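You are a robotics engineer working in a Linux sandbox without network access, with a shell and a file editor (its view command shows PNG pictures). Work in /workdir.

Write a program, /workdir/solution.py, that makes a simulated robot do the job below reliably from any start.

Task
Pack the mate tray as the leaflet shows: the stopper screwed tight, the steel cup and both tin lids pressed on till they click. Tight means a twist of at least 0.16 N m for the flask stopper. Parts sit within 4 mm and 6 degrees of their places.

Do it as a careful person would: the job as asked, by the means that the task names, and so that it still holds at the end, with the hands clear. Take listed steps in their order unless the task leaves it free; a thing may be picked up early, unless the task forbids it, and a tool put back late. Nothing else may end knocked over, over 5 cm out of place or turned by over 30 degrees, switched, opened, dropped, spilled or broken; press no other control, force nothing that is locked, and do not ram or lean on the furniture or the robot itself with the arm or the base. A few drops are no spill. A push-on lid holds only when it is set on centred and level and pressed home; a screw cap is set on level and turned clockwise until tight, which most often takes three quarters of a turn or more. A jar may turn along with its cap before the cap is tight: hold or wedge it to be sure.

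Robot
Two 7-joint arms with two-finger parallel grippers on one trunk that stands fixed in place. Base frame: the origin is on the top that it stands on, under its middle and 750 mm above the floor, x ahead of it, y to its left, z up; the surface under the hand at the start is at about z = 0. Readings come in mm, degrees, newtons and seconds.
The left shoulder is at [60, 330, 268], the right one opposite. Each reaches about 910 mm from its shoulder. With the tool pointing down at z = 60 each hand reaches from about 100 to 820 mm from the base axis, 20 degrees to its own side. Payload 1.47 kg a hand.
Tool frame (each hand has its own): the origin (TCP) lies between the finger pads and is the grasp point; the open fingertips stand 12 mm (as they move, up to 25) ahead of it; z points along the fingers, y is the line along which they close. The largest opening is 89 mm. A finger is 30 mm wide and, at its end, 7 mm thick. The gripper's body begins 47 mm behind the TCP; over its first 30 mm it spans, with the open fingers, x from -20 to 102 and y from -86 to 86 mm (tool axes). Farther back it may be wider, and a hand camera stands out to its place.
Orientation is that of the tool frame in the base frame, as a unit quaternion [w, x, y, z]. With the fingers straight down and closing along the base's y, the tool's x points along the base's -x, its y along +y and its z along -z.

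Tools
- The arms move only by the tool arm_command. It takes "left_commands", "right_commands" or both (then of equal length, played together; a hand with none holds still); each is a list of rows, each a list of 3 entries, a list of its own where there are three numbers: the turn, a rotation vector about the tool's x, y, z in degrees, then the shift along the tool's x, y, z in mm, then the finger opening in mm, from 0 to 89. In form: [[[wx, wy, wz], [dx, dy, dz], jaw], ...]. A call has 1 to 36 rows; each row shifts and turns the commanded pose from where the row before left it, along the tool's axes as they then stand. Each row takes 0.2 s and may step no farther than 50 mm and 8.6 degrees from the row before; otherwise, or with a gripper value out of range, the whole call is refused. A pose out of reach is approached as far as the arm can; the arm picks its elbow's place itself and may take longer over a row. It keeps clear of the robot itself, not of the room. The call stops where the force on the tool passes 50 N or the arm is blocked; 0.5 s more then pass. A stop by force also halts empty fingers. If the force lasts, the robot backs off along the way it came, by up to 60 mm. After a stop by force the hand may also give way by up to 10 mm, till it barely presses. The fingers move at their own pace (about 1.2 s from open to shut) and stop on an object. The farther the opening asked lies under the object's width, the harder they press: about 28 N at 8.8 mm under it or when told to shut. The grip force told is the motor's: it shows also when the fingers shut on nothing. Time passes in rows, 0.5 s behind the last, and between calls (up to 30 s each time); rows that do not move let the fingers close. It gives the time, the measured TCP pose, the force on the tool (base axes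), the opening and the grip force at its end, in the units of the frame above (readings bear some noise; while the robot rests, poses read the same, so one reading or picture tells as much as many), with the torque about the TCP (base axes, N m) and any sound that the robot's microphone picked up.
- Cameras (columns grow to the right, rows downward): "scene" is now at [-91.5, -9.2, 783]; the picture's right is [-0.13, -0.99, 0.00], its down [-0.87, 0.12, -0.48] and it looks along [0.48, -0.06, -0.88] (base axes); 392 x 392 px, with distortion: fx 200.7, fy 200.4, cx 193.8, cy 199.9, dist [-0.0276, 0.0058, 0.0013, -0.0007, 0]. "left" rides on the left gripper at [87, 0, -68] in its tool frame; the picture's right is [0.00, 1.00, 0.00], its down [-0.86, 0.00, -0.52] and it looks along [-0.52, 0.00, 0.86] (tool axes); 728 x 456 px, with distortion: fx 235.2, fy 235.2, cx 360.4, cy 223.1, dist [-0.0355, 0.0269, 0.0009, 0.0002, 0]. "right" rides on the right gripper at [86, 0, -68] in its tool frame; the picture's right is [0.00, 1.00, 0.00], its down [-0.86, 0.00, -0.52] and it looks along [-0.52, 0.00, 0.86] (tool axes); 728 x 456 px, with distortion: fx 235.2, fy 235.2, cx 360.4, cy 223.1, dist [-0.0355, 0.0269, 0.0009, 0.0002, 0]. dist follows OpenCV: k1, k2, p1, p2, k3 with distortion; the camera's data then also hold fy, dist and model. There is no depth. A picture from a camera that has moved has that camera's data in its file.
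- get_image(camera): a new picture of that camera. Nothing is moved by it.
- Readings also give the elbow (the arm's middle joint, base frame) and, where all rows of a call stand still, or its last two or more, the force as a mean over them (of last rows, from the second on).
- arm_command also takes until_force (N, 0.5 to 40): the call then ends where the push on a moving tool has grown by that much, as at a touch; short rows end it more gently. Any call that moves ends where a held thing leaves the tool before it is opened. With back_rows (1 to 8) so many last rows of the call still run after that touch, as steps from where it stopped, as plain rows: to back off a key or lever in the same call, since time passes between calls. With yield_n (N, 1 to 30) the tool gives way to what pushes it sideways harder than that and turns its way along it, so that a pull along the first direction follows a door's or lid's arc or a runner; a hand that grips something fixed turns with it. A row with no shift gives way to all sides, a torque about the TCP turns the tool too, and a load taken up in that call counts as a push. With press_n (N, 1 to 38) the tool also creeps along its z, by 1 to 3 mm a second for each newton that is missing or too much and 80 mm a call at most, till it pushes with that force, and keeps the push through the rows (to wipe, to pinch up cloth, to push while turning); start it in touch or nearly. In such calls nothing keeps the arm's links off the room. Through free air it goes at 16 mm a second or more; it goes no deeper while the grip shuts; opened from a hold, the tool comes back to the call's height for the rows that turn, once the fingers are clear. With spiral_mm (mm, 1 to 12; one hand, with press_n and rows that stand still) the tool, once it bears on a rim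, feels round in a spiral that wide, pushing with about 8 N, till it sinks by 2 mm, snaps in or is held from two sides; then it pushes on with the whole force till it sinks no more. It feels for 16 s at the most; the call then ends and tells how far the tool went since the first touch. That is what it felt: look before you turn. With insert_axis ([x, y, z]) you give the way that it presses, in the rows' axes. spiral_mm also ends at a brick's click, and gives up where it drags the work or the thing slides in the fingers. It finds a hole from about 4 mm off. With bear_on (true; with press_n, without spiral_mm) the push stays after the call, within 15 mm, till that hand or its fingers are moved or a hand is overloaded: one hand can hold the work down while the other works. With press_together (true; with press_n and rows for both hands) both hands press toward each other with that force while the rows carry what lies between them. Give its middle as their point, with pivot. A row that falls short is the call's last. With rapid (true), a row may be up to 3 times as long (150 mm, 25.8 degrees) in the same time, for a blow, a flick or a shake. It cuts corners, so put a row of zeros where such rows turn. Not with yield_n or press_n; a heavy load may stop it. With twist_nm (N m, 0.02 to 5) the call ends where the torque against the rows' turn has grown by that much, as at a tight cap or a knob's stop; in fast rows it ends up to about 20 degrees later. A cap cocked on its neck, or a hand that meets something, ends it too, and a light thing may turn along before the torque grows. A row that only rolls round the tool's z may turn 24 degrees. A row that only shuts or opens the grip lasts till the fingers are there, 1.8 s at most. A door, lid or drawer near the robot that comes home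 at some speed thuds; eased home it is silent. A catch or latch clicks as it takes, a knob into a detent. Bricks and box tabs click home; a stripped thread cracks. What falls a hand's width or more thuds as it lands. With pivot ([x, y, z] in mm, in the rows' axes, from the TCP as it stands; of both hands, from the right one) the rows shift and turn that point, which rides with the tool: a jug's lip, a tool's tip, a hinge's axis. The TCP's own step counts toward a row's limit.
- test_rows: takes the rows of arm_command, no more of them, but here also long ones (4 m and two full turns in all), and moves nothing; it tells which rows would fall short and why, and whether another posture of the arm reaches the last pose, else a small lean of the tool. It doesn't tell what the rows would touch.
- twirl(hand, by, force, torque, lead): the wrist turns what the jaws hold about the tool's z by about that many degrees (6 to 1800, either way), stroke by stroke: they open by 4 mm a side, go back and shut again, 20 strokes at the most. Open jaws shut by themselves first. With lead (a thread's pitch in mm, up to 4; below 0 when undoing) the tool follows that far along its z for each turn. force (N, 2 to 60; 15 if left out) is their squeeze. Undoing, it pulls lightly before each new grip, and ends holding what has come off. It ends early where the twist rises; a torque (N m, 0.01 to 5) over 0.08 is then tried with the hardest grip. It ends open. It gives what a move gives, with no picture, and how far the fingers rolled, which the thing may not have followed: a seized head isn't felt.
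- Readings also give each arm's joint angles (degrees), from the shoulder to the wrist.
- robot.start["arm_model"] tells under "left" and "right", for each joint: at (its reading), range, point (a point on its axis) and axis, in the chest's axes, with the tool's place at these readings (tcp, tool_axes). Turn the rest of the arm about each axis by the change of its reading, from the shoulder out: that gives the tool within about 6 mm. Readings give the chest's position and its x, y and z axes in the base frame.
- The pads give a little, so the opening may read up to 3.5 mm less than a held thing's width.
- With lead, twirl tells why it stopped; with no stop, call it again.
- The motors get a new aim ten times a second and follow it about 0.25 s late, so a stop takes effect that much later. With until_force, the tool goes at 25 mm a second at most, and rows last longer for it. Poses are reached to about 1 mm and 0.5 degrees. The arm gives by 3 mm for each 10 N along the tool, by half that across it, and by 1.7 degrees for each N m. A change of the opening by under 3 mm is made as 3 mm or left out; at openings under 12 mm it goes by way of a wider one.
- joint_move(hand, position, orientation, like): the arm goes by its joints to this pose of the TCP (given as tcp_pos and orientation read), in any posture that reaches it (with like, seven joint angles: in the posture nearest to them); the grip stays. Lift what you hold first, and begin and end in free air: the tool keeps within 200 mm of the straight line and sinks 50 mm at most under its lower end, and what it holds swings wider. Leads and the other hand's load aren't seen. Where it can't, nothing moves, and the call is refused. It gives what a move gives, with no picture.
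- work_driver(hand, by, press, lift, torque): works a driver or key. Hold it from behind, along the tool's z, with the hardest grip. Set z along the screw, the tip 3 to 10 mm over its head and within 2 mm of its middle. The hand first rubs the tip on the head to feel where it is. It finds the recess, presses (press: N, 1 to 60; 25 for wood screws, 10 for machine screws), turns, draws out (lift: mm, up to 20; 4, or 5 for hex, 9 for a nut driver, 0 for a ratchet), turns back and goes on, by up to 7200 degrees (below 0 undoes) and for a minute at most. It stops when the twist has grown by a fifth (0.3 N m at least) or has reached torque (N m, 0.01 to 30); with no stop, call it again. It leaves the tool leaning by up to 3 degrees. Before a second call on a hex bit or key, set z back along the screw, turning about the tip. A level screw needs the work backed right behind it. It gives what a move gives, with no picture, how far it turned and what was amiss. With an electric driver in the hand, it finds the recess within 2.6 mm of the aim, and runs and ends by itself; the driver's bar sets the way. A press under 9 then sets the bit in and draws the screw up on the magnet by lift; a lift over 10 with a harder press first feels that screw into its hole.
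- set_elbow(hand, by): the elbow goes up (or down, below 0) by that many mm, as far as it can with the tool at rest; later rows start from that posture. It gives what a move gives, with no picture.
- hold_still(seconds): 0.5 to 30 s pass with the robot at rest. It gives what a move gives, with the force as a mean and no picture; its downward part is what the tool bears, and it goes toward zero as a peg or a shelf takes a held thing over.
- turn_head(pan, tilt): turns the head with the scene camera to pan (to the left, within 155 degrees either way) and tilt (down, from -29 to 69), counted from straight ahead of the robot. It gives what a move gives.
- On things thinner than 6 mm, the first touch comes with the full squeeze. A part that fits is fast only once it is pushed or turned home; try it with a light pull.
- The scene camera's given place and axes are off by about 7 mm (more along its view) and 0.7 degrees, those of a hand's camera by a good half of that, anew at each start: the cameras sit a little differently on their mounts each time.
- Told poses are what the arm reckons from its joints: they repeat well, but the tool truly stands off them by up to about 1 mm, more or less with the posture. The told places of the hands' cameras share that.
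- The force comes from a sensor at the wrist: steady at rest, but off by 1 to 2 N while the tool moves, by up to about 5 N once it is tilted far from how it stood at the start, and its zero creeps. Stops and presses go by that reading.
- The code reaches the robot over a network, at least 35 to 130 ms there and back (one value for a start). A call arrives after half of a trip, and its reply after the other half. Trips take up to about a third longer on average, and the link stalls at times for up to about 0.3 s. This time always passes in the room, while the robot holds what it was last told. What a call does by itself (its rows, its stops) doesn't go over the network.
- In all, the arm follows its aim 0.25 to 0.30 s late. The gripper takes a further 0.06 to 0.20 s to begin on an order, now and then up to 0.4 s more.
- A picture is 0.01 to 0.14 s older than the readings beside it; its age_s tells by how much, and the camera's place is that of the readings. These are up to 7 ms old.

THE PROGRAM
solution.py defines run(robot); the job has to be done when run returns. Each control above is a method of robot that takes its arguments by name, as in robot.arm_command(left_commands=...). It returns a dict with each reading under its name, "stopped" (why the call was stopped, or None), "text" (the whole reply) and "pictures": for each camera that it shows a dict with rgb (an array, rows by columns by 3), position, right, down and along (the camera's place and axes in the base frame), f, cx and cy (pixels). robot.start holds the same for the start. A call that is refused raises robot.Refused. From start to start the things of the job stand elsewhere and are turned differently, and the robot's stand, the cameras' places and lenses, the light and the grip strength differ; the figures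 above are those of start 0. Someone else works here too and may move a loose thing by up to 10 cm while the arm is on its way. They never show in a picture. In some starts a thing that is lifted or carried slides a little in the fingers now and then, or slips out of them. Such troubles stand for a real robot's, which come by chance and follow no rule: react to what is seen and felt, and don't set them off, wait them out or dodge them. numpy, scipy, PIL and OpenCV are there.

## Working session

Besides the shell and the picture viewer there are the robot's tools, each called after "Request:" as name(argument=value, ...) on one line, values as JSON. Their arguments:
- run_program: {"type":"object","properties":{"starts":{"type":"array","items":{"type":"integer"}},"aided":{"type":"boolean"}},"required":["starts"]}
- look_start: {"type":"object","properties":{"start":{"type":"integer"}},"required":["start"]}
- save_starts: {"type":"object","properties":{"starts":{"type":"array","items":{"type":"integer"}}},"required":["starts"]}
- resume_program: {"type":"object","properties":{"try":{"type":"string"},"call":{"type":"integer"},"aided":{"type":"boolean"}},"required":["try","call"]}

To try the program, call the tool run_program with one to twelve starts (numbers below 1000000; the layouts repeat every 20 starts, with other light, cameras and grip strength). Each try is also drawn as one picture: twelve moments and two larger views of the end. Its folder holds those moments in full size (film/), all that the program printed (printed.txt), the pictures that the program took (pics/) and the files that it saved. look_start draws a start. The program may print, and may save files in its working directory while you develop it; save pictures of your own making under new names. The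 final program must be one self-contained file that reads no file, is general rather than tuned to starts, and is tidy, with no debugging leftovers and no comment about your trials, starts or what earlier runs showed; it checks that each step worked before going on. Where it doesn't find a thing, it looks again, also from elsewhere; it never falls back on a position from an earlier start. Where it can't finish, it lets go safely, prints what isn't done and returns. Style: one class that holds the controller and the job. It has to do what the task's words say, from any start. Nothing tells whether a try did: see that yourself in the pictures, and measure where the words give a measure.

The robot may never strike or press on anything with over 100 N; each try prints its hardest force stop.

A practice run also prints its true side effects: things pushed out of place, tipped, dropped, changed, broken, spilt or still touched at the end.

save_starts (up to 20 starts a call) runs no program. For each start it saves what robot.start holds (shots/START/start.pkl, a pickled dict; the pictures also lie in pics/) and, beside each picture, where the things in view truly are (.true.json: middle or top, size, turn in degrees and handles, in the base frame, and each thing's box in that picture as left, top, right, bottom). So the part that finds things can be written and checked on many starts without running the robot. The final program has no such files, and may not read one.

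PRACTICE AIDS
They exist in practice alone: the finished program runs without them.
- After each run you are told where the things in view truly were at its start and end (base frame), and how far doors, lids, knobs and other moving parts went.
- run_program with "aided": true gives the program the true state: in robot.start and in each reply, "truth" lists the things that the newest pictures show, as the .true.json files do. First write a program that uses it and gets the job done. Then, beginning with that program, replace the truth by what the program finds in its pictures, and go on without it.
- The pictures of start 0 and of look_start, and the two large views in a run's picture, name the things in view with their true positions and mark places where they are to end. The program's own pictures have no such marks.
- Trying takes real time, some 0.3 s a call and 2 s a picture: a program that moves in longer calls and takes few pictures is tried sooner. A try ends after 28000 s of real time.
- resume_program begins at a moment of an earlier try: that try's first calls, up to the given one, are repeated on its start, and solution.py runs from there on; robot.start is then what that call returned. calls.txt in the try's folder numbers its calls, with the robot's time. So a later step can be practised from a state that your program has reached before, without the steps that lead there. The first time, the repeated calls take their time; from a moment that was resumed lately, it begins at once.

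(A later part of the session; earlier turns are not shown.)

View /workdir/v/c.png

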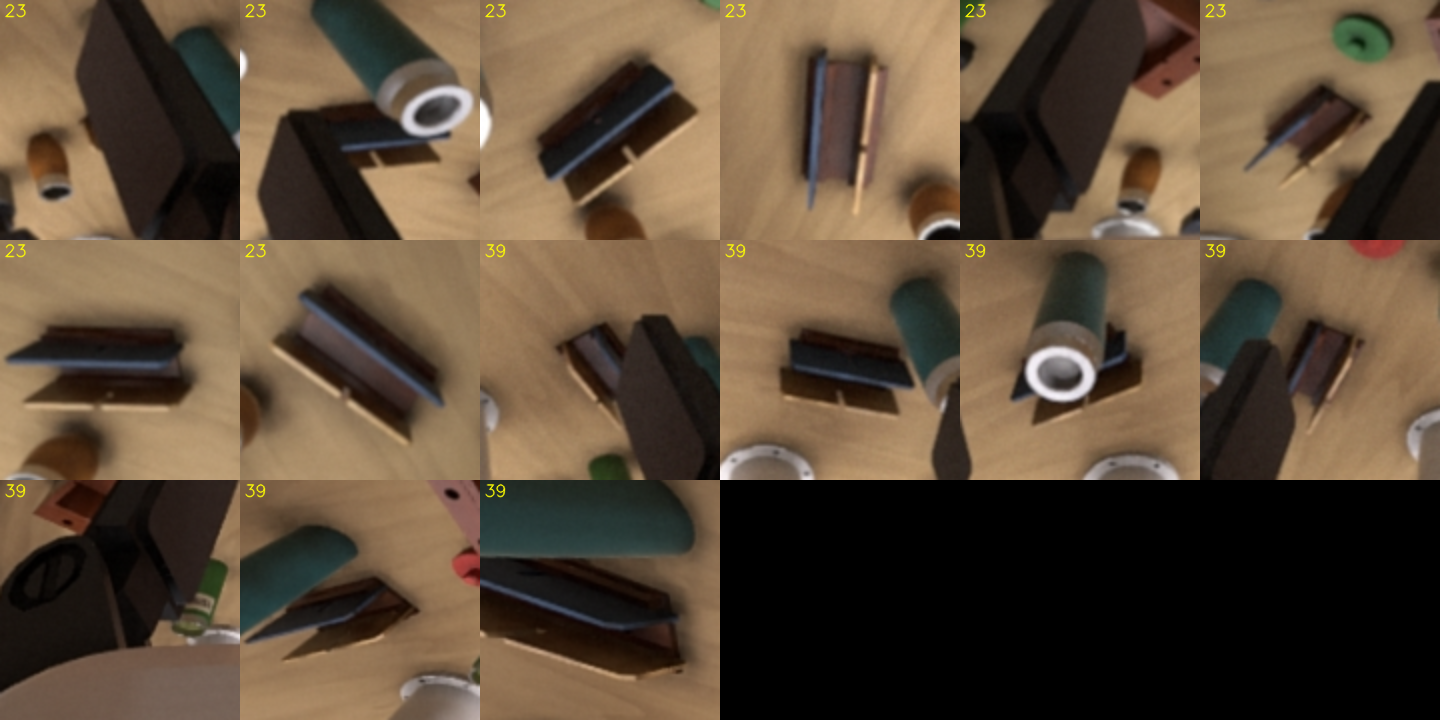

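```bash
cd /workdir; ls; wc -l src/*.py; cat src/1_geometry.py src/2_things.py
```

```text
dev
pics
runs
shots
solution.py
src
start0
tools
v
  172 src/1_geometry.py
  268 src/2_things.py
  110 src/3_arms.py
  159 src/4_seeing.py
  207 src/5_finding.py
  605 src/6_robot.py
  408 src/7_job.py
 1929 total
"""Packs the mate tray as its leaflet shows.

The parts are found by their colours and measured by fitting their edges in the
hand cameras' pictures. Lengths are in mm and angles in degrees; a pose is a
4 x 4 matrix, and a part's origin lies in the middle of its foot.
"""
from functools import lru_cache
from itertools import product
from types import SimpleNamespace as Record

import cv2
import numpy as np
from scipy.optimize import least_squares
from scipy.spatial.transform import Rotation


# ---------------------------------------------------------------- geometry

def pose(x=0.0, y=0.0, z=0.0, rx=0.0, ry=0.0, rz=0.0):
    """The pose with this shift and this rotation vector."""
    matrix = np.eye(4)
    matrix[:3, :3] = cv2.Rodrigues(np.radians([rx, ry, rz], dtype=float))[0]
    matrix[:3, 3] = x, y, z
    return matrix


def apply(matrix, points):
    return np.asarray(points, float) @ matrix[:3, :3].T + matrix[:3, 3]


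def inverse(matrix):
    return np.linalg.inv(matrix)


def turn_of(matrix):
    return Rotation.from_matrix(matrix[:3, :3]).as_rotvec(degrees=True)


def yaw_of(matrix):
    return np.degrees(np.arctan2(matrix[1, 0], matrix[0, 0]))


def lean_of(matrix):
    return np.degrees(np.arccos(np.clip(matrix[2, 2], -1, 1)))


def wrap(angle, period=360.0):
    return (angle + period / 2) % period - period / 2


def gap_between(first, second):
    """The level distance between two poses."""
    return np.linalg.norm(first[:2, 3] - second[:2, 3])


def box(x0, x1, y0, y1, z0, z1):
    """A solid is: whether it is round, its middle, and its half sizes."""
    return [0, (x0 + x1) / 2, (y0 + y1) / 2, (z0 + z1) / 2,
            abs(x1 - x0) / 2, abs(y1 - y0) / 2, abs(z1 - z0) / 2]


def drum(radius, z0, z1):
    return [1, 0, 0, (z0 + z1) / 2, radius, radius, (z1 - z0) / 2]


def dot(first, second):
    return np.einsum("...i,...i", first, second)


def distance_to(solids, points):
    """The signed distance from each point to the nearest of the solids."""
    offset = np.abs(points.T[:, None] - solids.T[1:4, :, None])
    over, is_round = offset - solids.T[4:7, :, None], solids[:, 0] > 0
    over[0, is_round] = np.hypot(*offset[:2, is_round]) - solids[is_round, 4:5]
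    over[1, is_round] = -1e3
    return (np.linalg.norm(np.maximum(over, 0), axis=0) + np.minimum(over.max(0), 0)).min(0)


def hidden_by(solids, eye, points, grow):
    """Which sight lines from the eye to the points pass through the solids."""
    start, half = (eye - solids[:, 1:4]).T[..., None], solids.T[4:7, :, None] + grow
    ray = (points - eye + 1e-9).T.copy()[:, None]
    first, second = (-half - start) / ray, (half - start) / ray
    enter, leave = np.minimum(first, second).max(0), np.maximum(first, second).min(0)
    square = (ray[:2] ** 2).sum(0)
    nearest = -(start[:2] * ray[:2]).sum(0) / square
    chord = nearest ** 2 - ((start[:2] ** 2).sum(0) - half[0] ** 2) / square
    chord = np.where(solids[:, :1] > 0, np.sqrt(np.maximum(chord, 0)), np.inf)
    enter, leave = np.maximum(enter, nearest - chord), np.minimum(leave, nearest + chord)
    return ((enter < leave) & (enter < 1) & (leave > 0)).any(0)


def skin_of(solids, pitch):
    """Points all over the solids' surfaces."""
    points = []
    for is_round, *numbers in solids:
        middle, half = np.array(numbers[:3]), np.array(numbers[3:])
        axes = [np.linspace(-1, 1, int(np.ceil(2 * h / pitch)) + 1) for h in half]
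        unit = np.stack(np.meshgrid(*axes), -1).reshape(-1, 3)
        unit = unit[np.abs(unit).max(1) > 0.999]
        if is_round:
            radius = np.maximum(np.hypot(unit[:, 0], unit[:, 1]), 1e-9)
            unit[:, :2] *= (np.abs(unit[:, :2]).max(1) / radius)[:, None]
        points.append(middle + unit * half)
    return np.vstack(points)


def line(start, end, pitch=3.0):
    """An edge is a list of points, each with the edge's direction there."""
    start, end = np.array(start, float), np.array(end, float)
    length = np.linalg.norm(end - start)
    count = max(int(length / pitch), 1)
    points = start + np.outer((np.arange(count) + 0.5) / count, end - start)
    return np.c_[points, np.tile((end - start) / length, (count, 1))]


def loop(*corners):
    return np.vstack([line(a, b) for a, b in zip(corners, corners[1:] + corners[:1])])


def frame(x0, x1, y0, y1, z):
    return loop((x0, y0, z), (x1, y0, z), (x1, y1, z), (x0, y1, z))


def ring(radius, z, x=0.0, y=0.0):
    angle = np.linspace(0, 2 * np.pi, max(int(2.2 * radius), 20), endpoint=False)
    cos, sin, zero = np.cos(angle), np.sin(angle), 0 * angle
    return np.c_[x + radius * cos, y + radius * sin, z + zero, -sin, cos, zero]


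def patch(radius, z0, z1, first, last):
    """The outline of a label on a drum, between two angles."""
    rim = [(radius * np.cos(angle), radius * np.sin(angle)) for angle in np.radians(np.linspace(first, last, 14))]
    return loop(*[(x, y, z0) for x, y in rim], *[(x, y, z1) for x, y in reversed(rim)])


def flank_edges(flank, eye):
    """The two outlines of a drum's flank (radius, lowest z, highest z), as seen from the eye."""
    radius, low, high = flank
    share = radius / max(np.hypot(eye[0], eye[1]), 1e-6)
    if share > 0.97:
        return []
    angles = np.arctan2(eye[1], eye[0]) + np.arccos(share) * np.array([-1, 1])
    return [line((x, y, low), (x, y, high)) for x, y in zip(radius * np.cos(angles), radius * np.sin(angles))]


def belly_edges(belly, eye):
    """The outline of an ellipsoid (radius, half height, middle, lowest z, highest z), as seen from the eye."""
    radius, half, middle, low, high = belly
    stretch = np.array([radius, radius, half])
    toward = (eye - (0, 0, middle)) / stretch
    distance = np.linalg.norm(toward)
    circle = ring(radius, 0) @ np.kron(np.eye(2), np.linalg.svd([toward])[2][::-1])
    points = (circle[:, :3] / radius * np.sqrt(1 - distance ** -2) + toward / distance ** 2) * stretch + (0, 0, middle)
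    return [np.c_[points, circle[:, 3:] * stretch / radius][(points[:, 2] > low) & (points[:, 2] < high)]]


def project(lens, camera, points):
    """The pixels at which a camera at this pose shows the points."""
    local = camera[:3, :3].T @ points.reshape(-1, 3).T - (camera[:3, 3] @ camera[:3, :3])[:, None]
    x, y = np.clip(local[:2] / np.maximum(local[2], 1e-3), -9, 9).reshape(2, *points.shape[:-1])
    fx, fy, cx, cy, k1, k2, p1, p2, k3 = lens
    square = x * x + y * y
    gain = 1 + square * (k1 + square * (k2 + square * k3))
    return np.stack([fx * (x * gain + 2 * p1 * x * y + p2 * (square + 2 * x * x)) + cx,
                     fy * (y * gain + p1 * (square + 2 * y * y) + 2 * p2 * x * y) + cy], -1)


def sample(image, pixels):
    """The image's values at a two-dimensional array of pixels; zero outside of it."""
    return cv2.remap(image, np.clip(pixels, -9, 9999).astype(np.float32), None, cv2.INTER_LINEAR)


# ---------------------------------------------------------------- the things

def shape(solids, edges=(), flanks=(), spots=None, repeat=0, pitch=12.0, **more):
    """A thing's model.

    solids: what it takes up; edges, flanks: the lines that a picture shows of it;
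    spots: for each of its colours, points that show it; repeat: the turn after
    which it looks the same, 0 for a round thing.
    """
    solids = np.array(solids, float)
    low, high = (solids[:, 1:4] - solids[:, 4:]).min(0), (solids[:, 1:4] + solids[:, 4:]).max(0)
    return Record(solids=solids, skin=skin_of(solids, pitch), low=low, high=high, middle=(low + high) / 2,
                  edges=list(edges), flanks=flanks, repeat=repeat,
                  spots={colour: np.vstack(points) for colour, points in (spots or {}).items()}, **more)


def dots(radius, z, up=1.0, out=0.0, count=8, x=0.0):
    """A circle of spots; each is a point and the way that it faces."""
    angle = np.linspace(0, 2 * np.pi, count, endpoint=False)
    cos, sin, one = np.cos(angle), np.sin(angle), np.ones(count)
    return np.c_[x + radius * cos, radius * sin, z * one, out * cos, out * sin, up * one]


def girdle(radius, *heights, count=8, x=0.0):
    return np.vstack([dots(radius, z, 0, 1, count, x) for z in heights])


def grid(xs, ys, z, facing=(0, 0, 1)):
    return np.array([(x, y, z, *facing) for x in xs for y in ys], float)


def fence(x, y, z, up=0.0):
    """Spots that face outward from the four sides of a rectangle."""
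    shares = np.array([-0.8, 0, 0.8])
    return np.vstack([spots for side in (-1, 1) for spots in (grid([side * x], shares * y, z, (side, 0, up)),
                                                              grid(shares * x, [side * y], z, (0, side, up)))])


def ground(radius):
    return [dots(radius + 10, 0, 0.3, 1, 12)]


def tray_shape():
    return shape(
        [box(-88, 88, -72, 72, 0, 8), box(-88, -78, -72, 72, 0, 44), box(46, 88, -72, 72, 0, 44),
         box(-88, 88, -72, -62, 0, 44), box(-88, 88, 62, 72, 0, 44)],
        [frame(-87.9, 87.9, -71.9, 71.9, 44), frame(-78, 46, -62, 62, 44),
         ring(6.7, 44, 73, 32), ring(6.7, 44, 73, -32)],
        spots={"cherry": [grid((-82, 82), (-66, 0, 66), 44), grid((-40, 0, 40), (-66, 66), 44), fence(88, 72, 10)],
               "table": [fence(98, 82, 0, 0.3)]}, repeat=360)


def divider_shape(colour, notched, grip_x):
    faces = [loop((-66, y, 2), (-66, y, 41), (-61, y, 46), (61, y, 46), (66, y, 41), (66, y, 2),
                  (64, y, 0), (-64, y, 0)) for y in (-2, 2)]
    notch = [line((x, y, 23), (x, y, notched), 1.5) for x in (-2.4, 2.4) for y in (-2, 2)]
    ends = [line((side * x, -1.6, z), (side * x, 1.6, z), 0.5) for x, z in ((61, 46), (66, 41), (66, 2))
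            for side in (-1, 1)]
    return shape([box(-66, 66, -2, 2, 0, 41), box(-61, 61, -2, 2, 0, 46)], faces + notch + ends,
                 spots={colour: [grid((-60, -36, -12, 12, 36, 60), [2 * side], z, (0, side, 0))
                                 for side in (-1, 1) for z in (5, 23, 40)]},
                 repeat=180, width=4, grip=(grip_x, 53), jaw=22, pinches=[(46, x) for x in (-62, -51, -40, 40, 51, 62)])


def tin_shape(colour, filling):
    labels = girdle(28.6, 54, 66, count=24)
    return shape([drum(28.5, 0, 78), drum(25.5, 78, 87)],
                 [ring(25.5, 87.3), ring(23.55, 87.7), ring(28.6, 77.8), ring(28.6, 0.4),
                  patch(28.6, 51.3, 68.6, 37, 143), patch(28.6, 51.3, 68.6, -143, -37)],
                 [(28.5, 2, 77)],
                 {colour: [girdle(28.5, 4, 24, 46, 74), dots(20, 0, -1), labels[np.abs(labels[:, 4]) < 0.55]],
                  filling: [dots(12, 86, 1, 0, 5)], "label": [labels[np.abs(labels[:, 4]) > 0.65]],
                  "table": ground(28.5)},
                 repeat=180, width=57, grip=(0, 80), jaw=80, pinches=[(57, 30)])


def lid_shape(colour):
    return shape([drum(28.4, 0, 12), drum(8, 12, 26)],
                 [ring(28.3, 11.7), ring(7.9, 25.1), ring(28.3, 0.2)],
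                 spots={colour: [dots(23, 12, count=12), dots(4, 26, count=3), dots(23, 2, -1, count=12)],
                        "table": ground(28.4)},
                 width=16, grip=(0, 40), jaw=40, pinches=[(57, -2)])


def leaflet_shape():
    face = [grid(xs, [-96 + 0.577 * z], z, (0, -0.87, 0.5))
            for xs, z in (((-200, -130, -60, 0, 60, 130, 200), 7), ((-203, -90, 10, 203), 50), ((-203, 203), 110))]
    beside = [grid((-200, -130, -60, 0, 60, 130, 200), [-108], 0),
              *(grid([222 * side], (-90, -50), 0, (side, -1, 0.3)) for side in (-1, 1))]
    steps = [0, 7, 14, *range(22, 287, 22)]
    return shape([box(-210, 210, -96 + 0.577 * low, 96, 0, high) for low, high in zip(steps, steps[1:])],
                 spots={"white": face, "table": beside}, repeat=360)


def parked_arm_shape(side):
    return shape([box(-50, 50, 0, 110 * side, 215, 430), box(-65, 60, -50, 50, 300, 650),
                  box(-40, 110, -100, 100, 490, 650), box(100, 560, -90, 90, 320, 700)], repeat=360, pitch=30)


SHAPES = {
    "tray": tray_shape(),
    "pale divider": divider_shape("pale", 46, 0),
    "blue divider": divider_shape("blue", 0, -23),
    "gourd": shape([drum(20.5, 0, 10), drum(25, 10, 58), drum(27.5, 18, 52), drum(29, 28, 42), drum(24, 58, 75)],
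                   [ring(24, 75.7), ring(20.3, 75.3), ring(24.1, 62.3), ring(20.3, 0)],
                   [(28.8, 49.5, 32.3, 2, 60)],
                   {"orange": [girdle(25, 14), girdle(28.8, 32), girdle(26.5, 50), dots(12, 0, -1)],
                    "black": [dots(12, 75, count=5)], "table": ground(29)},
                   width=48, grip=(0, 81), jaw=76, pinches=[(58, 30)]),
    "sugar tin": tin_shape("red", "white"),
    "yerba tin": tin_shape("green", "leaf"),
    "sugar lid": lid_shape("red"),
    "yerba lid": lid_shape("green"),
    "flask": shape([drum(29, 0, 129), drum(24, 129, 152)],
                   [ring(24, 151.8), ring(29.1, 128), ring(29.1, 1), ring(15.4, 150.2)],
                   [(29, 3, 127)],
                   {"teal": [girdle(29, 5, 45, 85, 123), dots(20, 0, -1)],
                    "white": [dots(19.5, 152)], "table": ground(29)},
                   width=58, grip=(0, 132), jaw=82, pinches=[(58, 35), (58, 62), (58, 95)]),
    "stopper": shape([drum(14.3, 0, 12), drum(18.6, 12, 27.5)],
                     [ring(18.6, 26.6), ring(8.1, 28.4), ring(14.3, 0.5), ring(18.6, 12.5)],
                     spots={"black": [dots(14, 27), girdle(18.6, 20)], "red": [dots(3, 28, count=4)],
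                            "table": ground(18.6)},
                     width=38, grip=(0, 38), jaw=62, pinches=[(29, -4)]),
    "cup": shape([drum(27.2, 0, 34)], [ring(26.7, 35)], [(27.1, 1, 33)],
                 {"steel": [dots(22, 35, count=12), dots(9, 35, count=4), dots(22, 0, -1, count=12)],
                  "table": ground(27.2)},
                 width=55, grip=(0, 36), jaw=80, pinches=[(55, -3)]),
    "brush": shape([drum(6, 0, 41), drum(1.5, 41, 72), drum(6.2, 72, 128)],
                   [ring(6.4, 126.6), ring(6.4, 74), ring(6.2, 39.4), ring(5.9, 2)],
                   [(6.5, 74, 126), (6, 2, 40)],
                   {"yellow": [girdle(3, 78, 93, 108, 123, count=4)], "steel": [girdle(3, 6, 20, 34, count=4)]},
                   width=13, grip=(0, 112), jaw=36, pinches=[(12, 5), (12, 26), (12, 42), (13, 87), (13, 115)]),
    "straw": shape([drum(5.8, 0, 41), drum(3.5, 41, 140), drum(6, 102, 120), box(-4, 4, -8, 3, 140, 159)],
                   [ring(5.7, 119.3), ring(5.6, 102), ring(5.6, 39.6), ring(5.5, 1)],
                   [(5.8, 103, 119), (3.25, 42, 101), (3.4, 121, 132), (5.6, 1, 39)],
                   {"brass": [girdle(3, 104, 111, 118, count=4)],
                    "steel": [girdle(3, 4, 20, 36, count=4), girdle(1, 48, 65, 82, 99, 123, 135, count=4)]},
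                   repeat=360, width=12, grip=(0, 120), jaw=36, pinches=[(12, 5), (12, 26), (12, 42), (7, 66), (12, 111)]),
    "block": shape([box(-50, 50, -25, 25, 0, 40)], [frame(-50, 50, -25, 25, 40)],
                   spots={"cherry": [grid((-44, -8, 8, 44), (-19, 19), 40), fence(50, 25, 10)],
                          "table": [fence(60, 35, 0, 0.3)]}, repeat=360),
    "stand": shape([box(-55, 55, -34, 34, 0, 6)]
                   + [box(-55, 55, y - 3.1, y + 3.1, 0, 17) for y in (-26, -14, 14, 26)],
                   [frame(-55, 55, y - 3.1, y + 3.1, 17) for y in (-26, -14, 14, 26)]
                   + [frame(-55, 55, -34, 34, z) for z in (0.5, 6)],
                   spots={"shaded": [grid((-48, -16, 16, 48), (-28, 0, 28), 12)], "table": [fence(66, 45, 0, 0.3)]},
                   repeat=360),
    "leaflet": leaflet_shape(),
    "carton": shape([box(-65, 65, -30, 30, 0, 105)],
                    spots={"carton": [grid((-58, -20, 20, 58), (-23, 23), 105), fence(65, 30, 12), fence(65, 30, 92)],
                           "table": [fence(75, 40, 0, 0.3)]}, repeat=180),
    "mast": shape([drum(52, 0, 60), box(-70, 25, -25, 25, 0, 130), box(-110, 5, -20, 20, 0, 600)],
                  repeat=360),
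    "left base": shape([drum(64, 0, 12), drum(50, 0, 330), box(-85, 0, -22, 22, 0, 60)], repeat=360),
    "left arm": parked_arm_shape(-1),
    "right arm": parked_arm_shape(1),
    "wall": shape([box(-900, 900, 0, 20, 0, 600)], repeat=360, pitch=300),
}
SHAPES["right base"] = SHAPES["left base"]

# The leaflet's steps: each part, what takes it, its place there, and how deep it goes in.
STEPS = {
    "pale divider": ("tray", pose(-16, 0, 8), 36),
    "blue divider": ("tray", pose(-16, 0, 8, rz=90), 46),
    "gourd": ("tray", pose(-48, -32, 8), 46),
    "sugar tin": ("tray", pose(16, -32, 8), 46),
    "yerba tin": ("tray", pose(16, 32, 8), 46),
    "sugar lid": ("sugar tin", pose(z=78), 10),
    "yerba lid": ("yerba tin", pose(z=78), 10),
    "flask": ("tray", pose(-48, 32, 8), 46),
    "stopper": ("flask", pose(z=140), 12),
    "cup": ("flask", pose(z=137), 32),
    "brush": ("tray", pose(73, 32, 8), 36),
    "straw": ("tray", pose(73, -32, 8), 36),
}

# The parts that can't stand alone, and their places in their holders.
HOLDERS = {
    "pale divider": ("stand", pose(0, -20, 6), 11),
    "blue divider": ("stand", pose(0, 20, 6), 11),
    "brush": ("block", pose(27, 0, 6), 34),
    "straw": ("block", pose(-27, 0, 6), 34),
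}

# What is to be found on the table; large things come first, so that they aren't taken for small ones.
LOOSE = ("leaflet", "tray", "carton", "flask", "sugar tin", "yerba tin", "gourd", "block", "stand",
         "sugar lid", "yerba lid", "stopper", "cup")

# What no part comes to lie on.
BACKDROP = "leaflet", "carton"

# How far over its place a part may come to rest before it is fastened.
SEATED = {"sugar lid": 6, "yerba lid": 6, "stopper": 10.5, "cup": 8}

# For fallen parts: how the tool may be tilted, and how far its fingertips may reach past the part's middle.
FLAT_BITES = (0, 24), (0, 12), (0, 5), (0, 1.5)
ROUND_BITES = (0, 12), (0, 3.5), (-15, 12), (15, 12), (-30, 12), (30, 12)


def finger_reach(opening):
    """How far the fingertips stand ahead of the TCP."""
    return np.interp(opening, (0, 16, 38, 57, 70, 80, 89), (25, 25.3, 24, 21.5, 18.5, 15.3, 12))


@lru_cache(maxsize=None)
def gripper_shape(opening):
    """Fingers, links, body and camera in the tool's frame; the camera comes last."""
    tip, half = finger_reach(opening), opening / 2
    elbow_y, elbow_z = np.interp(opening, (0, 57, 89), (52, 77, 87)), np.interp(opening, (0, 57, 89), (-36, -52, -68))
    solids = []
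    for side in (-1, 1):
        solids += [box(-15.5, 15.5, side * half, side * (half + 7), tip - 42, tip),
                   box(-9, 9, side * half, side * (half + 14), tip - 42, tip - 8),
                   box(-15, 15, side * half, side * (half + 19), tip - 58, tip - 38),
                   box(-8, 8, side * half, side * (half + elbow_y + 19) / 2, tip - 60, (tip - 38 + elbow_z) / 2 + 3),
                   box(-8, 8, side * half, side * elbow_y, elbow_z - 20, elbow_z + 6)]
    return shape(solids + [box(-22, 22, -54, 54, -80, -47), box(-38, 38, -54, 54, -200, -80),
                           box(-60, -30, -22, 22, -122, -76), box(30, 104, -23, 23, -125, -60)], repeat=360)


def room_around(model, place, others, most=30.0):
    """The least distance from a shape to the other (shape, pose) pairs; below zero where they overlap."""
    skin = apply(place, model.skin)
    for other, where in others:
        local = apply(inverse(where), skin)
        if np.maximum(local.min(0) - other.high, other.low - local.max(0)).max() < most:
            most = min(most, distance_to(other.solids, local).min(),
                       distance_to(model.solids, apply(inverse(place) @ where, other.skin)).min())
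    return most


def grips_of(name, tilt):
    """The tool's poses for holding a part from above, in the part's frame."""
    model = SHAPES[name]
    tip, (x, z) = finger_reach(model.width), model.grip
    return [pose(rz=yaw) @ pose(x, 0, z - tip + abs(tilt) / 10, ry=tilt) @ DOWN
            @ pose(np.clip(tilt / 3, -9, 9), 0, -tip) for yaw in range(0, 360, 180 if "divider" in name else 15)]


def righted(name, place):
    """A part's pose once it is gripped from above: the fingers stand a leaning divider up."""
    if "divider" not in name or lean_of(place) > 35:
        return place
    return place @ pose(z=42, rx=-np.degrees(np.arctan2(place[2, 1], place[2, 2]))) @ pose(z=-42)


def heading_of(name, place):
    """The direction in which a fallen part lies."""
    x, y, _ = place[:3, 0 if "divider" in name else 2]
    return np.degrees(np.arctan2(y, x))


def pinches_of(name, place):
    """The tool's poses for picking up a fallen part, in the part's frame, each with its width and its bite."""
    flat = "divider" in name
    sag = 23 * abs(place[2, 2]) - 0.5 if flat else 0  # how far a divider's lower edge lies under its middle
    for width, along in SHAPES[name].pinches:
        point = apply(place, (along, 0, 23) if flat else (0, 0, along))
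        for turn in range(0, 360, 180 if flat or abs(place[2, 2]) < 0.98 else 15):
            level = pose(rz=heading_of(name, place) + turn)
            span = np.abs(level[:3, 1] @ place[:3, 1:3]) @ (4, width) if flat else width
            for tilt, depth in FLAT_BITES if flat else ROUND_BITES:
                tool = pose(*point) @ level @ pose(ry=tilt) @ DOWN
                bite = min((point[2] - 0.2 - 15.5 * abs(tool[2, 0])) / -tool[2, 2], depth)
                if bite > max(sag, 0):
                    yield inverse(place) @ tool @ pose(z=bite - finger_reach(span)), span, bite - sag
```

```bash
cd /workdir; cat src/3_arms.py src/4_seeing.py
```

```text
# ---------------------------------------------------------------- the arms

DOWN = pose(ry=180)
OTHER = {"left": "right", "right": "left"}


def pose_from(position, axes):
    matrix = pose(*position)
    left, _, right = np.linalg.svd(np.transpose(axes))
    matrix[:3, :3] = left @ right
    return matrix


def arm_of(start, hand):
    model = start["arm_model"][hand]
    chest = pose_from(start["chest position"], start["chest axes"])
    axes = np.array(model["axis"])
    return Record(chest=chest, tool=pose_from(model["tcp"], model["tool_axes"]),
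                  points=np.array(model["point"]), axes=axes / np.linalg.norm(axes, axis=1)[:, None],
                  at=np.array(model["at"]), base=apply(chest, model["point"][0]) * (1, 1, 0),
                  side=1 if hand == "right" else -1)


def posture(arm, angles):
    """The tool's pose, and the joints' points and axes, at these joint angles."""
    carried, points, axes = arm.chest, [], []
    for point, axis, change in zip(arm.points, arm.axes, angles - arm.at):
        points.append(apply(carried, point))
        axes.append(carried[:3, :3] @ axis)
        turn = pose(0, 0, 0, *(axis * change))
        turn[:3, 3] = point - turn[:3, :3] @ point
        carried = carried @ turn
    return carried @ arm.tool, np.array(points), np.array(axes)


def bearing_of(arm, target):
    """The direction from the arm's base to a pose."""
    x, y, _ = target[:3, 3] - arm.base
    return np.degrees(np.arctan2(y, x))


def around(arm, bearing, radius, height, turn=180.0):
    """A downward tool pose around the arm's base; a turn of 180 has the camera outward."""
    return pose(*arm.base, rz=bearing) @ pose(radius, 0, height, rz=turn) @ DOWN


def angles_for(arm, target, spare=0.0):
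    """The joint angles that reach a pose with the elbow up, or None."""
    bearing, free = bearing_of(arm, target), [0, 1, 3, 4, 5, 6]
    yaw = np.degrees(np.arctan2(-target[0, 1], target[1, 1]))
    angles = np.array([arm.side * bearing, 0, 0, 110, 0, 70, arm.side * (bearing - yaw) - 165])
    for _ in range(25):
        tool, points, axes = posture(arm, angles)
        error = np.r_[target[:3, 3] - tool[:3, 3], 200 * np.radians(turn_of(target @ inverse(tool)))]
        if np.linalg.norm(error) < 0.2:
            angles[6] = wrap(angles[6])
            low, high = (-165, -105, -90, 40, -130, -80, -170), (165, 105, 90, 179, 130, 168, 170)
            return angles if np.all((angles - spare > low) & (angles + spare < high)) else None
        slope = np.vstack([np.cross(axes, tool[:3, 3] - points).T, 200 * axes.T])[:, free]
        step = np.degrees(np.linalg.solve(slope.T @ slope + 20 * np.eye(6), slope.T @ error))
        angles[free] += step * min(1, 25 / np.abs(step).max())
    return None


def links_of(arm, angles):
    """Points along the middle of the upper arm, the forearm and the wrist."""
    points = posture(arm, angles)[1]
    return np.vstack([np.linspace(points[a], points[b], 6) for a, b in ((1, 3), (3, 4), (4, 6))])


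def rows_between(start, goal, jaw, step, turn_step=8.0):
    """The rows that carry the tool straight from one pose to another."""
    turn, shift = turn_of(inverse(start) @ goal), goal[:3, 3] - start[:3, 3]
    count = int(np.ceil(max(np.linalg.norm(shift) / step, np.linalg.norm(turn) / turn_step, 1)))
    return [[(turn / count).tolist(),
             ((start @ pose(0, 0, 0, *(turn * index / count)))[:3, :3].T @ shift / count).tolist(), jaw]
            for index in range(count)]


def raised(matrix, by):
    return pose(z=by) @ matrix


def at_height(matrix, height):
    return raised(matrix, height - matrix[2, 3])


def upright(matrix, pivot):
    """The pose, tipped about the pivot till its z points up."""
    axis = np.cross(matrix[:3, 2], (0, 0, 1))
    turn = axis / max(np.linalg.norm(axis), 1e-9) * lean_of(matrix)
    return pose(*pivot, *turn) @ pose(*-pivot) @ matrix


def give_of(arm, angles):
    """How far the tool is pushed from its aim by each newton from below."""
    tool, points, axes = posture(arm, angles)
    levers = np.cross(axes, tool[:3, 3] - points)[:4]
    return levers.T @ (levers[:, 2] * (0.9e-6, 1.1e-6, 1.0e-6, 1.5e-6)) + (0, 0, 0.25)


def meeting(side, first, second, roll):
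    """The pose of a part in the air at which two grips on it come from the two arms; side is the first one's."""
    across = side * (first[:3, 2] - second[:3, 2])
    ahead = np.cross(across, 0.01 * first[:3, 0] - first[:3, 2] - second[:3, 2])
    axes = np.array([ahead, across, np.cross(ahead, across)])
    turn = pose_from((0, 0, 0), (axes / np.linalg.norm(axes, axis=1)[:, None]).T)
    return pose(380, 0, 320, ry=roll) @ turn @ pose(*-(first[:3, 3] + second[:3, 3]) / 2)


# ---------------------------------------------------------------- measuring by edges

MOUNT_LEEWAY = (2.0, 2.0, 5.0, 0.6, 0.6, 0.6)


def view_of(picture, hand, screens):
    """A picture with its camera; screens are the (shape, pose) of the robot's parts in front of it."""
    told = pose_from(picture["position"], [picture["right"], picture["down"], picture["along"]])
    image = cv2.GaussianBlur(picture["rgb"].astype(np.float32), (0, 0), 0.7)
    across, down = (cv2.Sobel(image, -1, *order) / 8 for order in ((1, 0), (0, 1)))
    slopes = np.dstack([(across * across).sum(2), (across * down).sum(2), (down * down).sum(2)])
    return Record(hand=hand, told=told, camera=told, image=image, slopes=slopes, screens=screens,
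                  lens=(picture["f"], picture["fy"], picture["cx"], picture["cy"], *picture["dist"]))


def in_picture(view, pixels):
    height, width = view.image.shape[:2]
    return ((pixels > 5) & (pixels < (width - 6, 0.88 * height))).all(-1)


def in_sight(view, points, places, own=None):
    """Which points the picture shows, with neither the robot nor a thing in front of them."""
    eye = view.camera[:3, 3]
    seen = in_picture(view, project(view.lens, view.camera, points))
    screens = [(solids, place, 2.0) for solids, place in view.screens]
    screens += [(SHAPES[name].solids, place, -0.8 if name == own else 1.5) for name, place in places.items()]
    for solids, place, grow in screens:
        if seen.any():
            back = inverse(place)
            seen[seen] = ~hidden_by(solids, apply(back, eye), apply(back, points[seen]), grow)
    return seen


def edges_seen(view, name, places):
    """A thing's edges that a picture shows, in the base frame."""
    model, place = SHAPES[name], places[name]
    eye = apply(inverse(place), view.camera[:3, 3])
    outlines = belly_edges if name == "gourd" else flank_edges
    edges = np.vstack(model.edges + [edge for flank in model.flanks for edge in outlines(flank, eye)])
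    if "divider" in name:
        for side in (-8, 8):  # a face that is only grazed shows no edges of its own
            edges = edges[~hidden_by(model.solids, eye + (0, side, 0), edges[:, :3], -0.1)]
    edges = np.c_[apply(place, edges[:, :3]), edges[:, 3:] @ place[:3, :3].T]
    return edges[in_sight(view, edges[:, :3], places, name)]


def without_edges(view, places, but):
    """The view with the edges of all things but one blotted out, so that they aren't taken for that one's."""
    slopes = view.slopes.copy()
    for name in places:
        if name != but and SHAPES[name].edges:
            for pixel in project(view.lens, view.camera, edges_seen(view, name, places)[:, :3]):
                cv2.circle(slopes, np.rint(pixel).astype(int).tolist(), 3, (0, 0, 0), -1)
    return Record(**{**vars(view), "slopes": slopes})


def trace(view, points, directions):
    """The pixels of edge points, and the edge's direction in the picture."""
    pixels = project(view.lens, view.camera, points)
    along = project(view.lens, view.camera, points + 0.5 * directions) - pixels
    return pixels, along / (np.linalg.norm(along, axis=-1, keepdims=True) + 1e-9)


def lattice(spans, pitches):
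    """All shifts and turns within the spans, at these pitches."""
    steps = [np.arange(-(span // pitch), span // pitch + 1) * pitch for span, pitch in zip(spans, pitches)]
    return np.stack(np.meshgrid(*steps), -1).reshape(-1, 6)


def best_shift(views, name, places, pivot, shifts):
    """A thing's pose after that one of the shifts with which its edges best cover those in the pictures."""
    moves = pivot @ np.array([pose(*shift) for shift in shifts]) @ inverse(pivot)
    scores = -0.1 * np.linalg.norm(shifts, axis=1)
    for view in views:
        edges = edges_seen(view, name, places)
        if len(edges):
            edges = edges[::len(edges) // 150 + 1]
            turns = moves[:, :3, :3].transpose(0, 2, 1)
            pixels, along = trace(view, edges[:, :3] @ turns + moves[:, None, :3, 3], edges[:, 3:] @ turns)
            xx, xy, yy = np.moveaxis(sample(view.slopes, pixels), -1, 0)
            u, v = np.moveaxis(along, -1, 0)
            lengthwise = np.maximum(xx * u * u + 2 * xy * u * v + yy * v * v, 0)
            crosswise = np.sqrt(np.maximum(xx + yy - lengthwise, 0))
            scores += np.maximum((crosswise - 2 * np.sqrt(lengthwise)) / (crosswise + 10), 0).sum(1)
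    return moves[scores.argmax()] @ places[name]


def match_edges(view, edges, reach):
    """Where the picture has the edges: each point's offset, whether there is an edge, and how
    the offset changes as the point moves. Offsets are in pixels, or near the camera in 0.7 mm."""
    pixels, along = trace(view, edges[:, :3], edges[:, 3:])
    unit = np.maximum(0.7 * view.lens[0] / apply(inverse(view.camera), edges[:, :3])[:, 2:], 1)
    normal = along[:, ::-1] * (-1, 1) * unit
    steps = np.arange(-reach - 0.5, reach + 0.51, 0.25)
    probes = pixels[:, None] + steps[:, None] * normal[:, None]
    strip = sum(sample(view.image, probes + side * along[:, None]) for side in (-1, 0, 1)) / 3
    contrast = np.linalg.norm(strip[:, 4:] - strip[:, :-4], axis=2)
    peak, top = contrast.argmax(1), contrast.max(1)
    near = np.abs(np.arange(contrast.shape[1]) - peak[:, None]) <= np.minimum(
        np.minimum(peak, contrast.shape[1] - 1 - peak), 4)[:, None]
    weights = np.maximum(contrast - 0.8 * top[:, None], 0) * near + 1e-9
    offsets = weights @ steps[2:-2] / weights.sum(1)
    blotted = sample(view.slopes, (pixels + offsets[:, None] * normal)[None])[0].sum(1) == 0
    found = (peak > 0) & (peak < contrast.shape[1] - 1) & (top > 5) & ~blotted
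    gains = np.stack([((project(view.lens, view.camera, edges[:, :3] + 0.1 * axis) - pixels) * normal).sum(1)
                      for axis in np.eye(3)], 1) / (0.1 * unit ** 2)
    return offsets, found, gains


def leverage(pivot, points, gains):
    """How the offsets change with a shift and a turn about the pivot's axes."""
    local = gains @ pivot[:3, :3]
    return np.c_[local, np.radians(np.cross(apply(inverse(pivot), points), local))]


def fit_edges(views, places, loose, reaches=(2.5, 2, 1.5, 1.5), mounts=None):
    """Moves things in `places` till their edges lie on those in the pictures.

    loose gives for each of them a pivot and how far it may be off about the pivot's
    axes. With mounts, the cameras' seats on the hands are fitted too. Returns for each
    thing how many edge points are in sight and what share of them the pictures confirm.
    """
    keys = list(loose) + list(mounts or ())
    leeway = np.concatenate([loose[key][1] if key in loose else MOUNT_LEEWAY for key in keys]) + 1e-4
    columns = {key: slice(6 * index, 6 * index + 6) for index, key in enumerate(keys)}
    total = np.zeros(len(leeway))
    for reach in reaches:
        slopes, offsets, weights = [np.zeros((0, len(total)))], [np.zeros(0)], [np.zeros(0)]
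        counts = {name: np.zeros(2) for name in loose}
        for view in views:
            for name, (pivot, _) in loose.items():
                edges = edges_seen(view, name, places)
                if len(edges) < 6:
                    continue
                offset, found, gains = match_edges(view, edges, reach)
                counts[name] += len(edges), (found & (np.abs(offset) < 0.8)).sum()
                slope = np.zeros((len(edges), len(total)))
                slope[:, columns[name]] = leverage(pivot, edges[:, :3], gains)
                if view.hand in columns:
                    slope[:, columns[view.hand]] = -leverage(view.camera, edges[:, :3], gains)
                slopes.append(slope[found])
                offsets.append(offset[found])
                weights.append(np.full(found.sum(), 8 * min(1, 60 / len(edges))))
        slopes, offsets, weights = np.vstack(slopes), np.concatenate(offsets), np.concatenate(weights)
        step = np.zeros(len(total))
        for scale in (reach, reach / 2, reach / 4, reach / 4):
            weighted = slopes.T * (weights / (1 + ((offsets - slopes @ step) / scale) ** 2))
            step = np.linalg.solve(weighted @ slopes + np.diag(leeway ** -2.0),
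                                   weighted @ offsets - total / leeway ** 2)
        total += step
        for name, (pivot, _) in loose.items():
            places[name] = pivot @ pose(*step[columns[name]]) @ inverse(pivot) @ places[name]
        for hand in mounts or ():
            mounts[hand] = mounts[hand] @ pose(*step[columns[hand]])
            for view in views:
                view.camera = view.told @ mounts[view.hand]
    return {name: (seen, confirmed / max(seen, 1)) for name, (seen, confirmed) in counts.items()}
```

```bash
cd /workdir; cat src/5_finding.py
```

```text
# ---------------------------------------------------------------- finding by colours

# Each colour's middle and spread, in the terms of tints_of.
COLOURS = {
    "table": ((0.0, 0.0, -0.28), (0.025, 0.03, 0.19)),
    "black": ((-0.1, 0.15, -1.3), (0.08, 0.12, 0.55)),
    "blue": ((-0.26, 0.4, -0.8), (0.09, 0.11, 0.45)),
    "brass": ((0.11, -0.6, -0.35), (0.11, 0.22, 0.5)),
    "carton": ((0.25, -0.33, -0.4), (0.05, 0.06, 0.4)),
    "cherry": ((0.29, 0.0, -0.5), (0.09, 0.13, 0.45)),
    "green": ((-0.52, -0.25, -0.5), (0.14, 0.14, 0.45)),
    "label": ((-0.08, 0.11, 0.1), (0.09, 0.09, 0.4)),
    "leaf": ((-0.2, -0.2, -0.25), (0.04, 0.05, 0.3)),
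    "orange": ((0.24, -0.33, -0.7), (0.06, 0.1, 0.35)),
    "pale": ((0.04, -0.1, 0.0), (0.05, 0.09, 0.5)),
    "red": ((0.7, 0.12, -0.4), (0.14, 0.14, 0.45)),
    "shaded": ((0.25, 0.02, -1.05), (0.13, 0.15, 0.4)),
    "steel": ((-0.15, 0.24, 0.15), (0.05, 0.07, 0.4)),
    "teal": ((-0.56, 0.24, -0.5), (0.16, 0.09, 0.4)),
    "white": ((-0.16, 0.23, 0.35), (0.04, 0.05, 0.25)),
    "yellow": ((0.11, -0.88, -0.3), (0.07, 0.22, 0.4)),
}
WHOLE_TABLE = (-60, -720), (720, 720)


def area_around(place, reach):
    return np.add(place[:2, 3], [[-reach], [reach]])


def table_colour(views):
    """The table's colour in one camera's pictures."""
    points = np.array([(x, y, 0.0) for x in range(120, 481, 15) for y in range(-390, 391, 15)])
    return np.median(np.vstack([sample(view.image, project(view.lens, view.camera, points)[None])[0]
                                [in_sight(view, points, {})] for view in views]), axis=0)


def tints_of(image, table):
    """A picture's red and blue against its green, and its brightness, all measured from the table's nearby."""
    tints = cv2.transform(np.log((image + 6) / (table + 6)), np.array([[1, -1, 0], [0, -1, 1], [1 / 3] * 3]))
    coarse, around = tints[4::8, 4::8], 0
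    for _ in range(3):
        bare = colour_map(coarse - around, "table")[..., None]
        sums = cv2.GaussianBlur(np.dstack([coarse * bare, bare]), (0, 0), 8)
        around = sums[..., :3] / (sums[..., 3:] + 0.01)
    return tints - cv2.resize(around, image.shape[1::-1])


def colour_map(tints, colour):
    """How much each pixel is of that colour, from 0 to 1."""
    middle, spread = np.float32(COLOURS[colour])
    misfit = cv2.transform(tints, np.c_[np.diag(1 / spread), -middle / spread])
    share = 1 / (1 + cv2.pow(dot(misfit, misfit) / 7, 3))
    return share if colour in ("table", "label") else share * (1 - colour_map(tints, "table"))


def clear_map(view, places):
    """Which pixels show neither the robot nor one of these things."""
    height, width = view.image.shape[:2]
    fx, fy, cx, cy, *distortion = view.lens
    pixels = np.stack(np.meshgrid(np.arange(2.0, width, 4), np.arange(2.0, height, 4)), -1)
    rays = cv2.undistortPoints(pixels.reshape(-1, 1, 2), np.array([[fx, 0, cx], [0, fy, cy], [0, 0, 1]]),
                               np.array(distortion))[:, 0]
    rays = np.c_[rays, np.ones(len(rays))] @ view.camera[:3, :3].T
    ends = view.camera[:3, 3] + rays * (view.camera[2, 3] / np.maximum(-rays[:, 2:], 0.1))
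    return cv2.resize(np.float32(in_sight(view, ends, places)).reshape(pixels.shape[:2]), (width, height))


def likeness(views, maps, spots, poses):
    """How well the pictures show each colour at its spots, for a thing at each of the poses."""
    shares, counts = [], []
    for colour, local in spots.items():
        points = local[:, :3] @ poses[:, :3, :3].transpose(0, 2, 1) + poses[:, None, :3, 3]
        facings = local[:, 3:] @ poses[:, :3, :3].transpose(0, 2, 1)
        sums = np.zeros((len(poses), 2))
        for view, pixels in zip(views, maps[colour]):
            rays = view.camera[:3, 3] - points
            distance = np.sqrt(dot(rays, rays))
            weights = np.maximum(dot(rays, facings) / distance, 0) * np.minimum(400 / distance, 1) ** 2
            sums += (weights[:, None] @ sample(pixels, project(view.lens, view.camera, points)))[:, 0]
        matching, seen = sums.T / (60 * len(local))
        shares.append((matching + 0.2) / (seen + 1) + 0.03)
        counts.append(seen / (seen + 1) + 1e-3 if counts else np.ones(len(poses)))
    return np.exp(np.average(np.log(shares), axis=0, weights=counts))


def freedom_of(name, level):
    """How far a thing may be shifted and turned for each mm that its outline moves.

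    One that is known to rest in a level pose can only slide and spin.
    """
    model = SHAPES[name]
    if level is None:
        return np.r_[1, 1, 1, np.full(3, 60 / np.linalg.norm(model.high - model.middle))]
    reach = np.linalg.norm(level[:2, :3] * (model.high - model.middle))
    return np.r_[1, 1, 0, 0, 0, 60 / reach if model.repeat or abs(level[2, 2]) < 0.5 else 0]


def scatter(poses, pivot, shifts):
    """The poses, each shifted and turned about a point of the thing."""
    moved = poses.copy()
    moved[:, :3, :3] = Rotation.from_rotvec(shifts[:, 3:], degrees=True).as_matrix() @ poses[:, :3, :3]
    moved[:, :3, 3] += shifts[:, :3] + (poses - moved)[:, :3, :3] @ pivot
    return moved


def guesses(name, area, fallen, random, count=1000):
    """Random poses in the area: upright, or anyhow but mostly flat on some side."""
    poses = np.tile(np.eye(4), (count, 1, 1))
    poses[:, :2, 3] = random.uniform(*area, (count, 2))
    if fallen:
        tips = Rotation.from_rotvec(random.normal(0, 0.7, (count, 3)) * random.random((count, 1)) ** 3)
        poses[:, :3, :3] = (tips * Rotation.create_group("O")[random.integers(24, size=count)]).as_matrix()
    if fallen or SHAPES[name].repeat:
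        turns = Rotation.from_rotvec(np.outer(random.uniform(-np.pi, np.pi, count), (0, 0, 1)))
        poses[:, :3, :3] = turns.as_matrix() @ poses[:, :3, :3]
    return poses


def height_map(places):
    """The tops of the things, at 2 mm a pixel; rows run along y."""
    heights = np.zeros((1000, 1000), np.float32)
    outlines = [apply(place, skin_of([solid], 12)) for name, place in places.items() if SHAPES[name].spots
                for solid in SHAPES[name].solids]
    for points in sorted(outlines, key=lambda each: each[:, 2].max()):
        cv2.fillConvexPoly(heights, cv2.convexHull(np.int32(points[:, :2] / 2 + 500.5)), float(points[:, 2].max()))
    return cv2.erode(heights, None)


def drop(name, poses, heights):
    """Lowers a part at each of the poses till it touches something; tells how likely it is to stay like that."""
    model = SHAPES[name]
    points = model.skin @ poses[:, :3, :3].transpose(0, 2, 1) + poses[:, None, :3, 3]
    poses[:, 2, 3] += (sample(heights, points[..., :2] / 2 + 500) - points[..., 2]).max(1)
    return np.exp(((model.high - model.middle).min() - np.ptp(points[..., 2], axis=1) / 2) / 150)


def levelled(name, place, heights):
    """The nearest pose in which a part lies level on a side or an end."""
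    up, middle = place[2, :3], apply(place, SHAPES[name].middle)
    side = up * ((1, 1, 0) if "divider" not in name and abs(up[2]) < 0.7 else np.abs(up) == np.abs(up).max())
    turn = Rotation.align_vectors([(0, 0, 1)], [place[:3, :3] @ side])[0].as_rotvec(degrees=True)
    poses = (pose(*middle, *turn) @ pose(*-middle) @ place)[None]
    drop(name, poses, heights)
    return poses[0]


def resting(name, place, others):
    """How well a part at this pose rests on the table or on the other things, from 0 to 1."""
    gap = apply(place, SHAPES[name].skin)[:, 2].min()
    if gap > 0:
        things = [(SHAPES[other], where) for other, where in others.items()]
        gap = max(room_around(SHAPES[name], place, things, gap), 0)
    return 1 / (1 + (gap / 5) ** 4)


def distinct(name, poses, scores, count):
    """The best of the poses that are clearly different from each other."""
    model = SHAPES[name]
    probes = np.array([(0, 0, 0), (0, 0, model.high[2]), (model.high[0] if model.repeat else 0, 0, 0)])
    points = probes @ poses[:, :3, :3].transpose(0, 2, 1) + poses[:, None, :3, 3]
    if model.repeat == 180:
        points[:, 2] = np.abs(points[:, 2] - points[:, 0])
    left, chosen = np.argsort(-scores)[:3000], []
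    while len(left) and len(chosen) < count:
        chosen.append(left[0])
        apart = (points[left] - points[left[0]]).reshape(len(left), -1)
        left = left[dot(apart, apart) > 30 ** 2]
    return poses[chosen], scores[chosen]


def search(views, tables, name, spots, area, known, heights=None):
    """The poses in the area at which the pictures best show a thing's colours, with their scores.

    With a map of heights, the thing may have fallen on them anyhow.
    """
    def rate(poses):
        return (drop(name, poses, heights) if fallen else 1) * likeness(views, maps, spots, poses)

    random, maps, fallen = np.random.default_rng(len(views)), {colour: [] for colour in spots}, heights is not None
    for view in views:
        tints, clear = tints_of(view.image, tables[view.hand]), 255 * clear_map(view, known)
        for colour in spots:
            maps[colour].append(np.uint8(np.dstack([colour_map(tints, colour) * clear, clear])))
    count = (2 + int(np.prod(np.diff(area, axis=0)) / 40000)) * (5 if fallen else 1)
    batches = [guesses(name, area, fallen, random) for _ in range(count)]
    scores = np.concatenate([rate(poses) for poses in batches])
    poses, scores = distinct(name, np.vstack(batches), scores, 100)
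    freedom = freedom_of(name, None if fallen else pose())
    for spread, count in ((12, 50), (9, 25), (6, 12), (4, 8), (3, 6), (2, 4), (1, 4)):
        shifts = random.normal(0, spread, (len(poses), 3000 // max(len(poses), 20), 6)) * freedom
        shifts[:, 0] = 0
        poses = scatter(poses.repeat(shifts.shape[1], 0), SHAPES[name].middle, shifts.reshape(-1, 6))
        poses, scores = distinct(name, poses, rate(poses), count + 4 * fallen)
    return poses, likeness(views, maps, spots, poses)


def refine(views, name, places, level):
    """Moves a thing that was found by its colours onto its edges; tells what share of them is confirmed."""
    random, freedom = np.random.default_rng(0), freedom_of(name, places[name] if level else None)
    for spread in (4, 3, 2, 1.5, 1):
        pivot = pose(*apply(places[name], SHAPES[name].middle))
        places[name] = best_shift(views, name, places, pivot,
                                  np.vstack([np.zeros(6), random.normal(0, spread, (300, 6))]) * freedom)
    seen, share = fit_edges(views, places, {name: (pivot, 2 * freedom)})[name]
    return share * min(seen / 60, 1)
```

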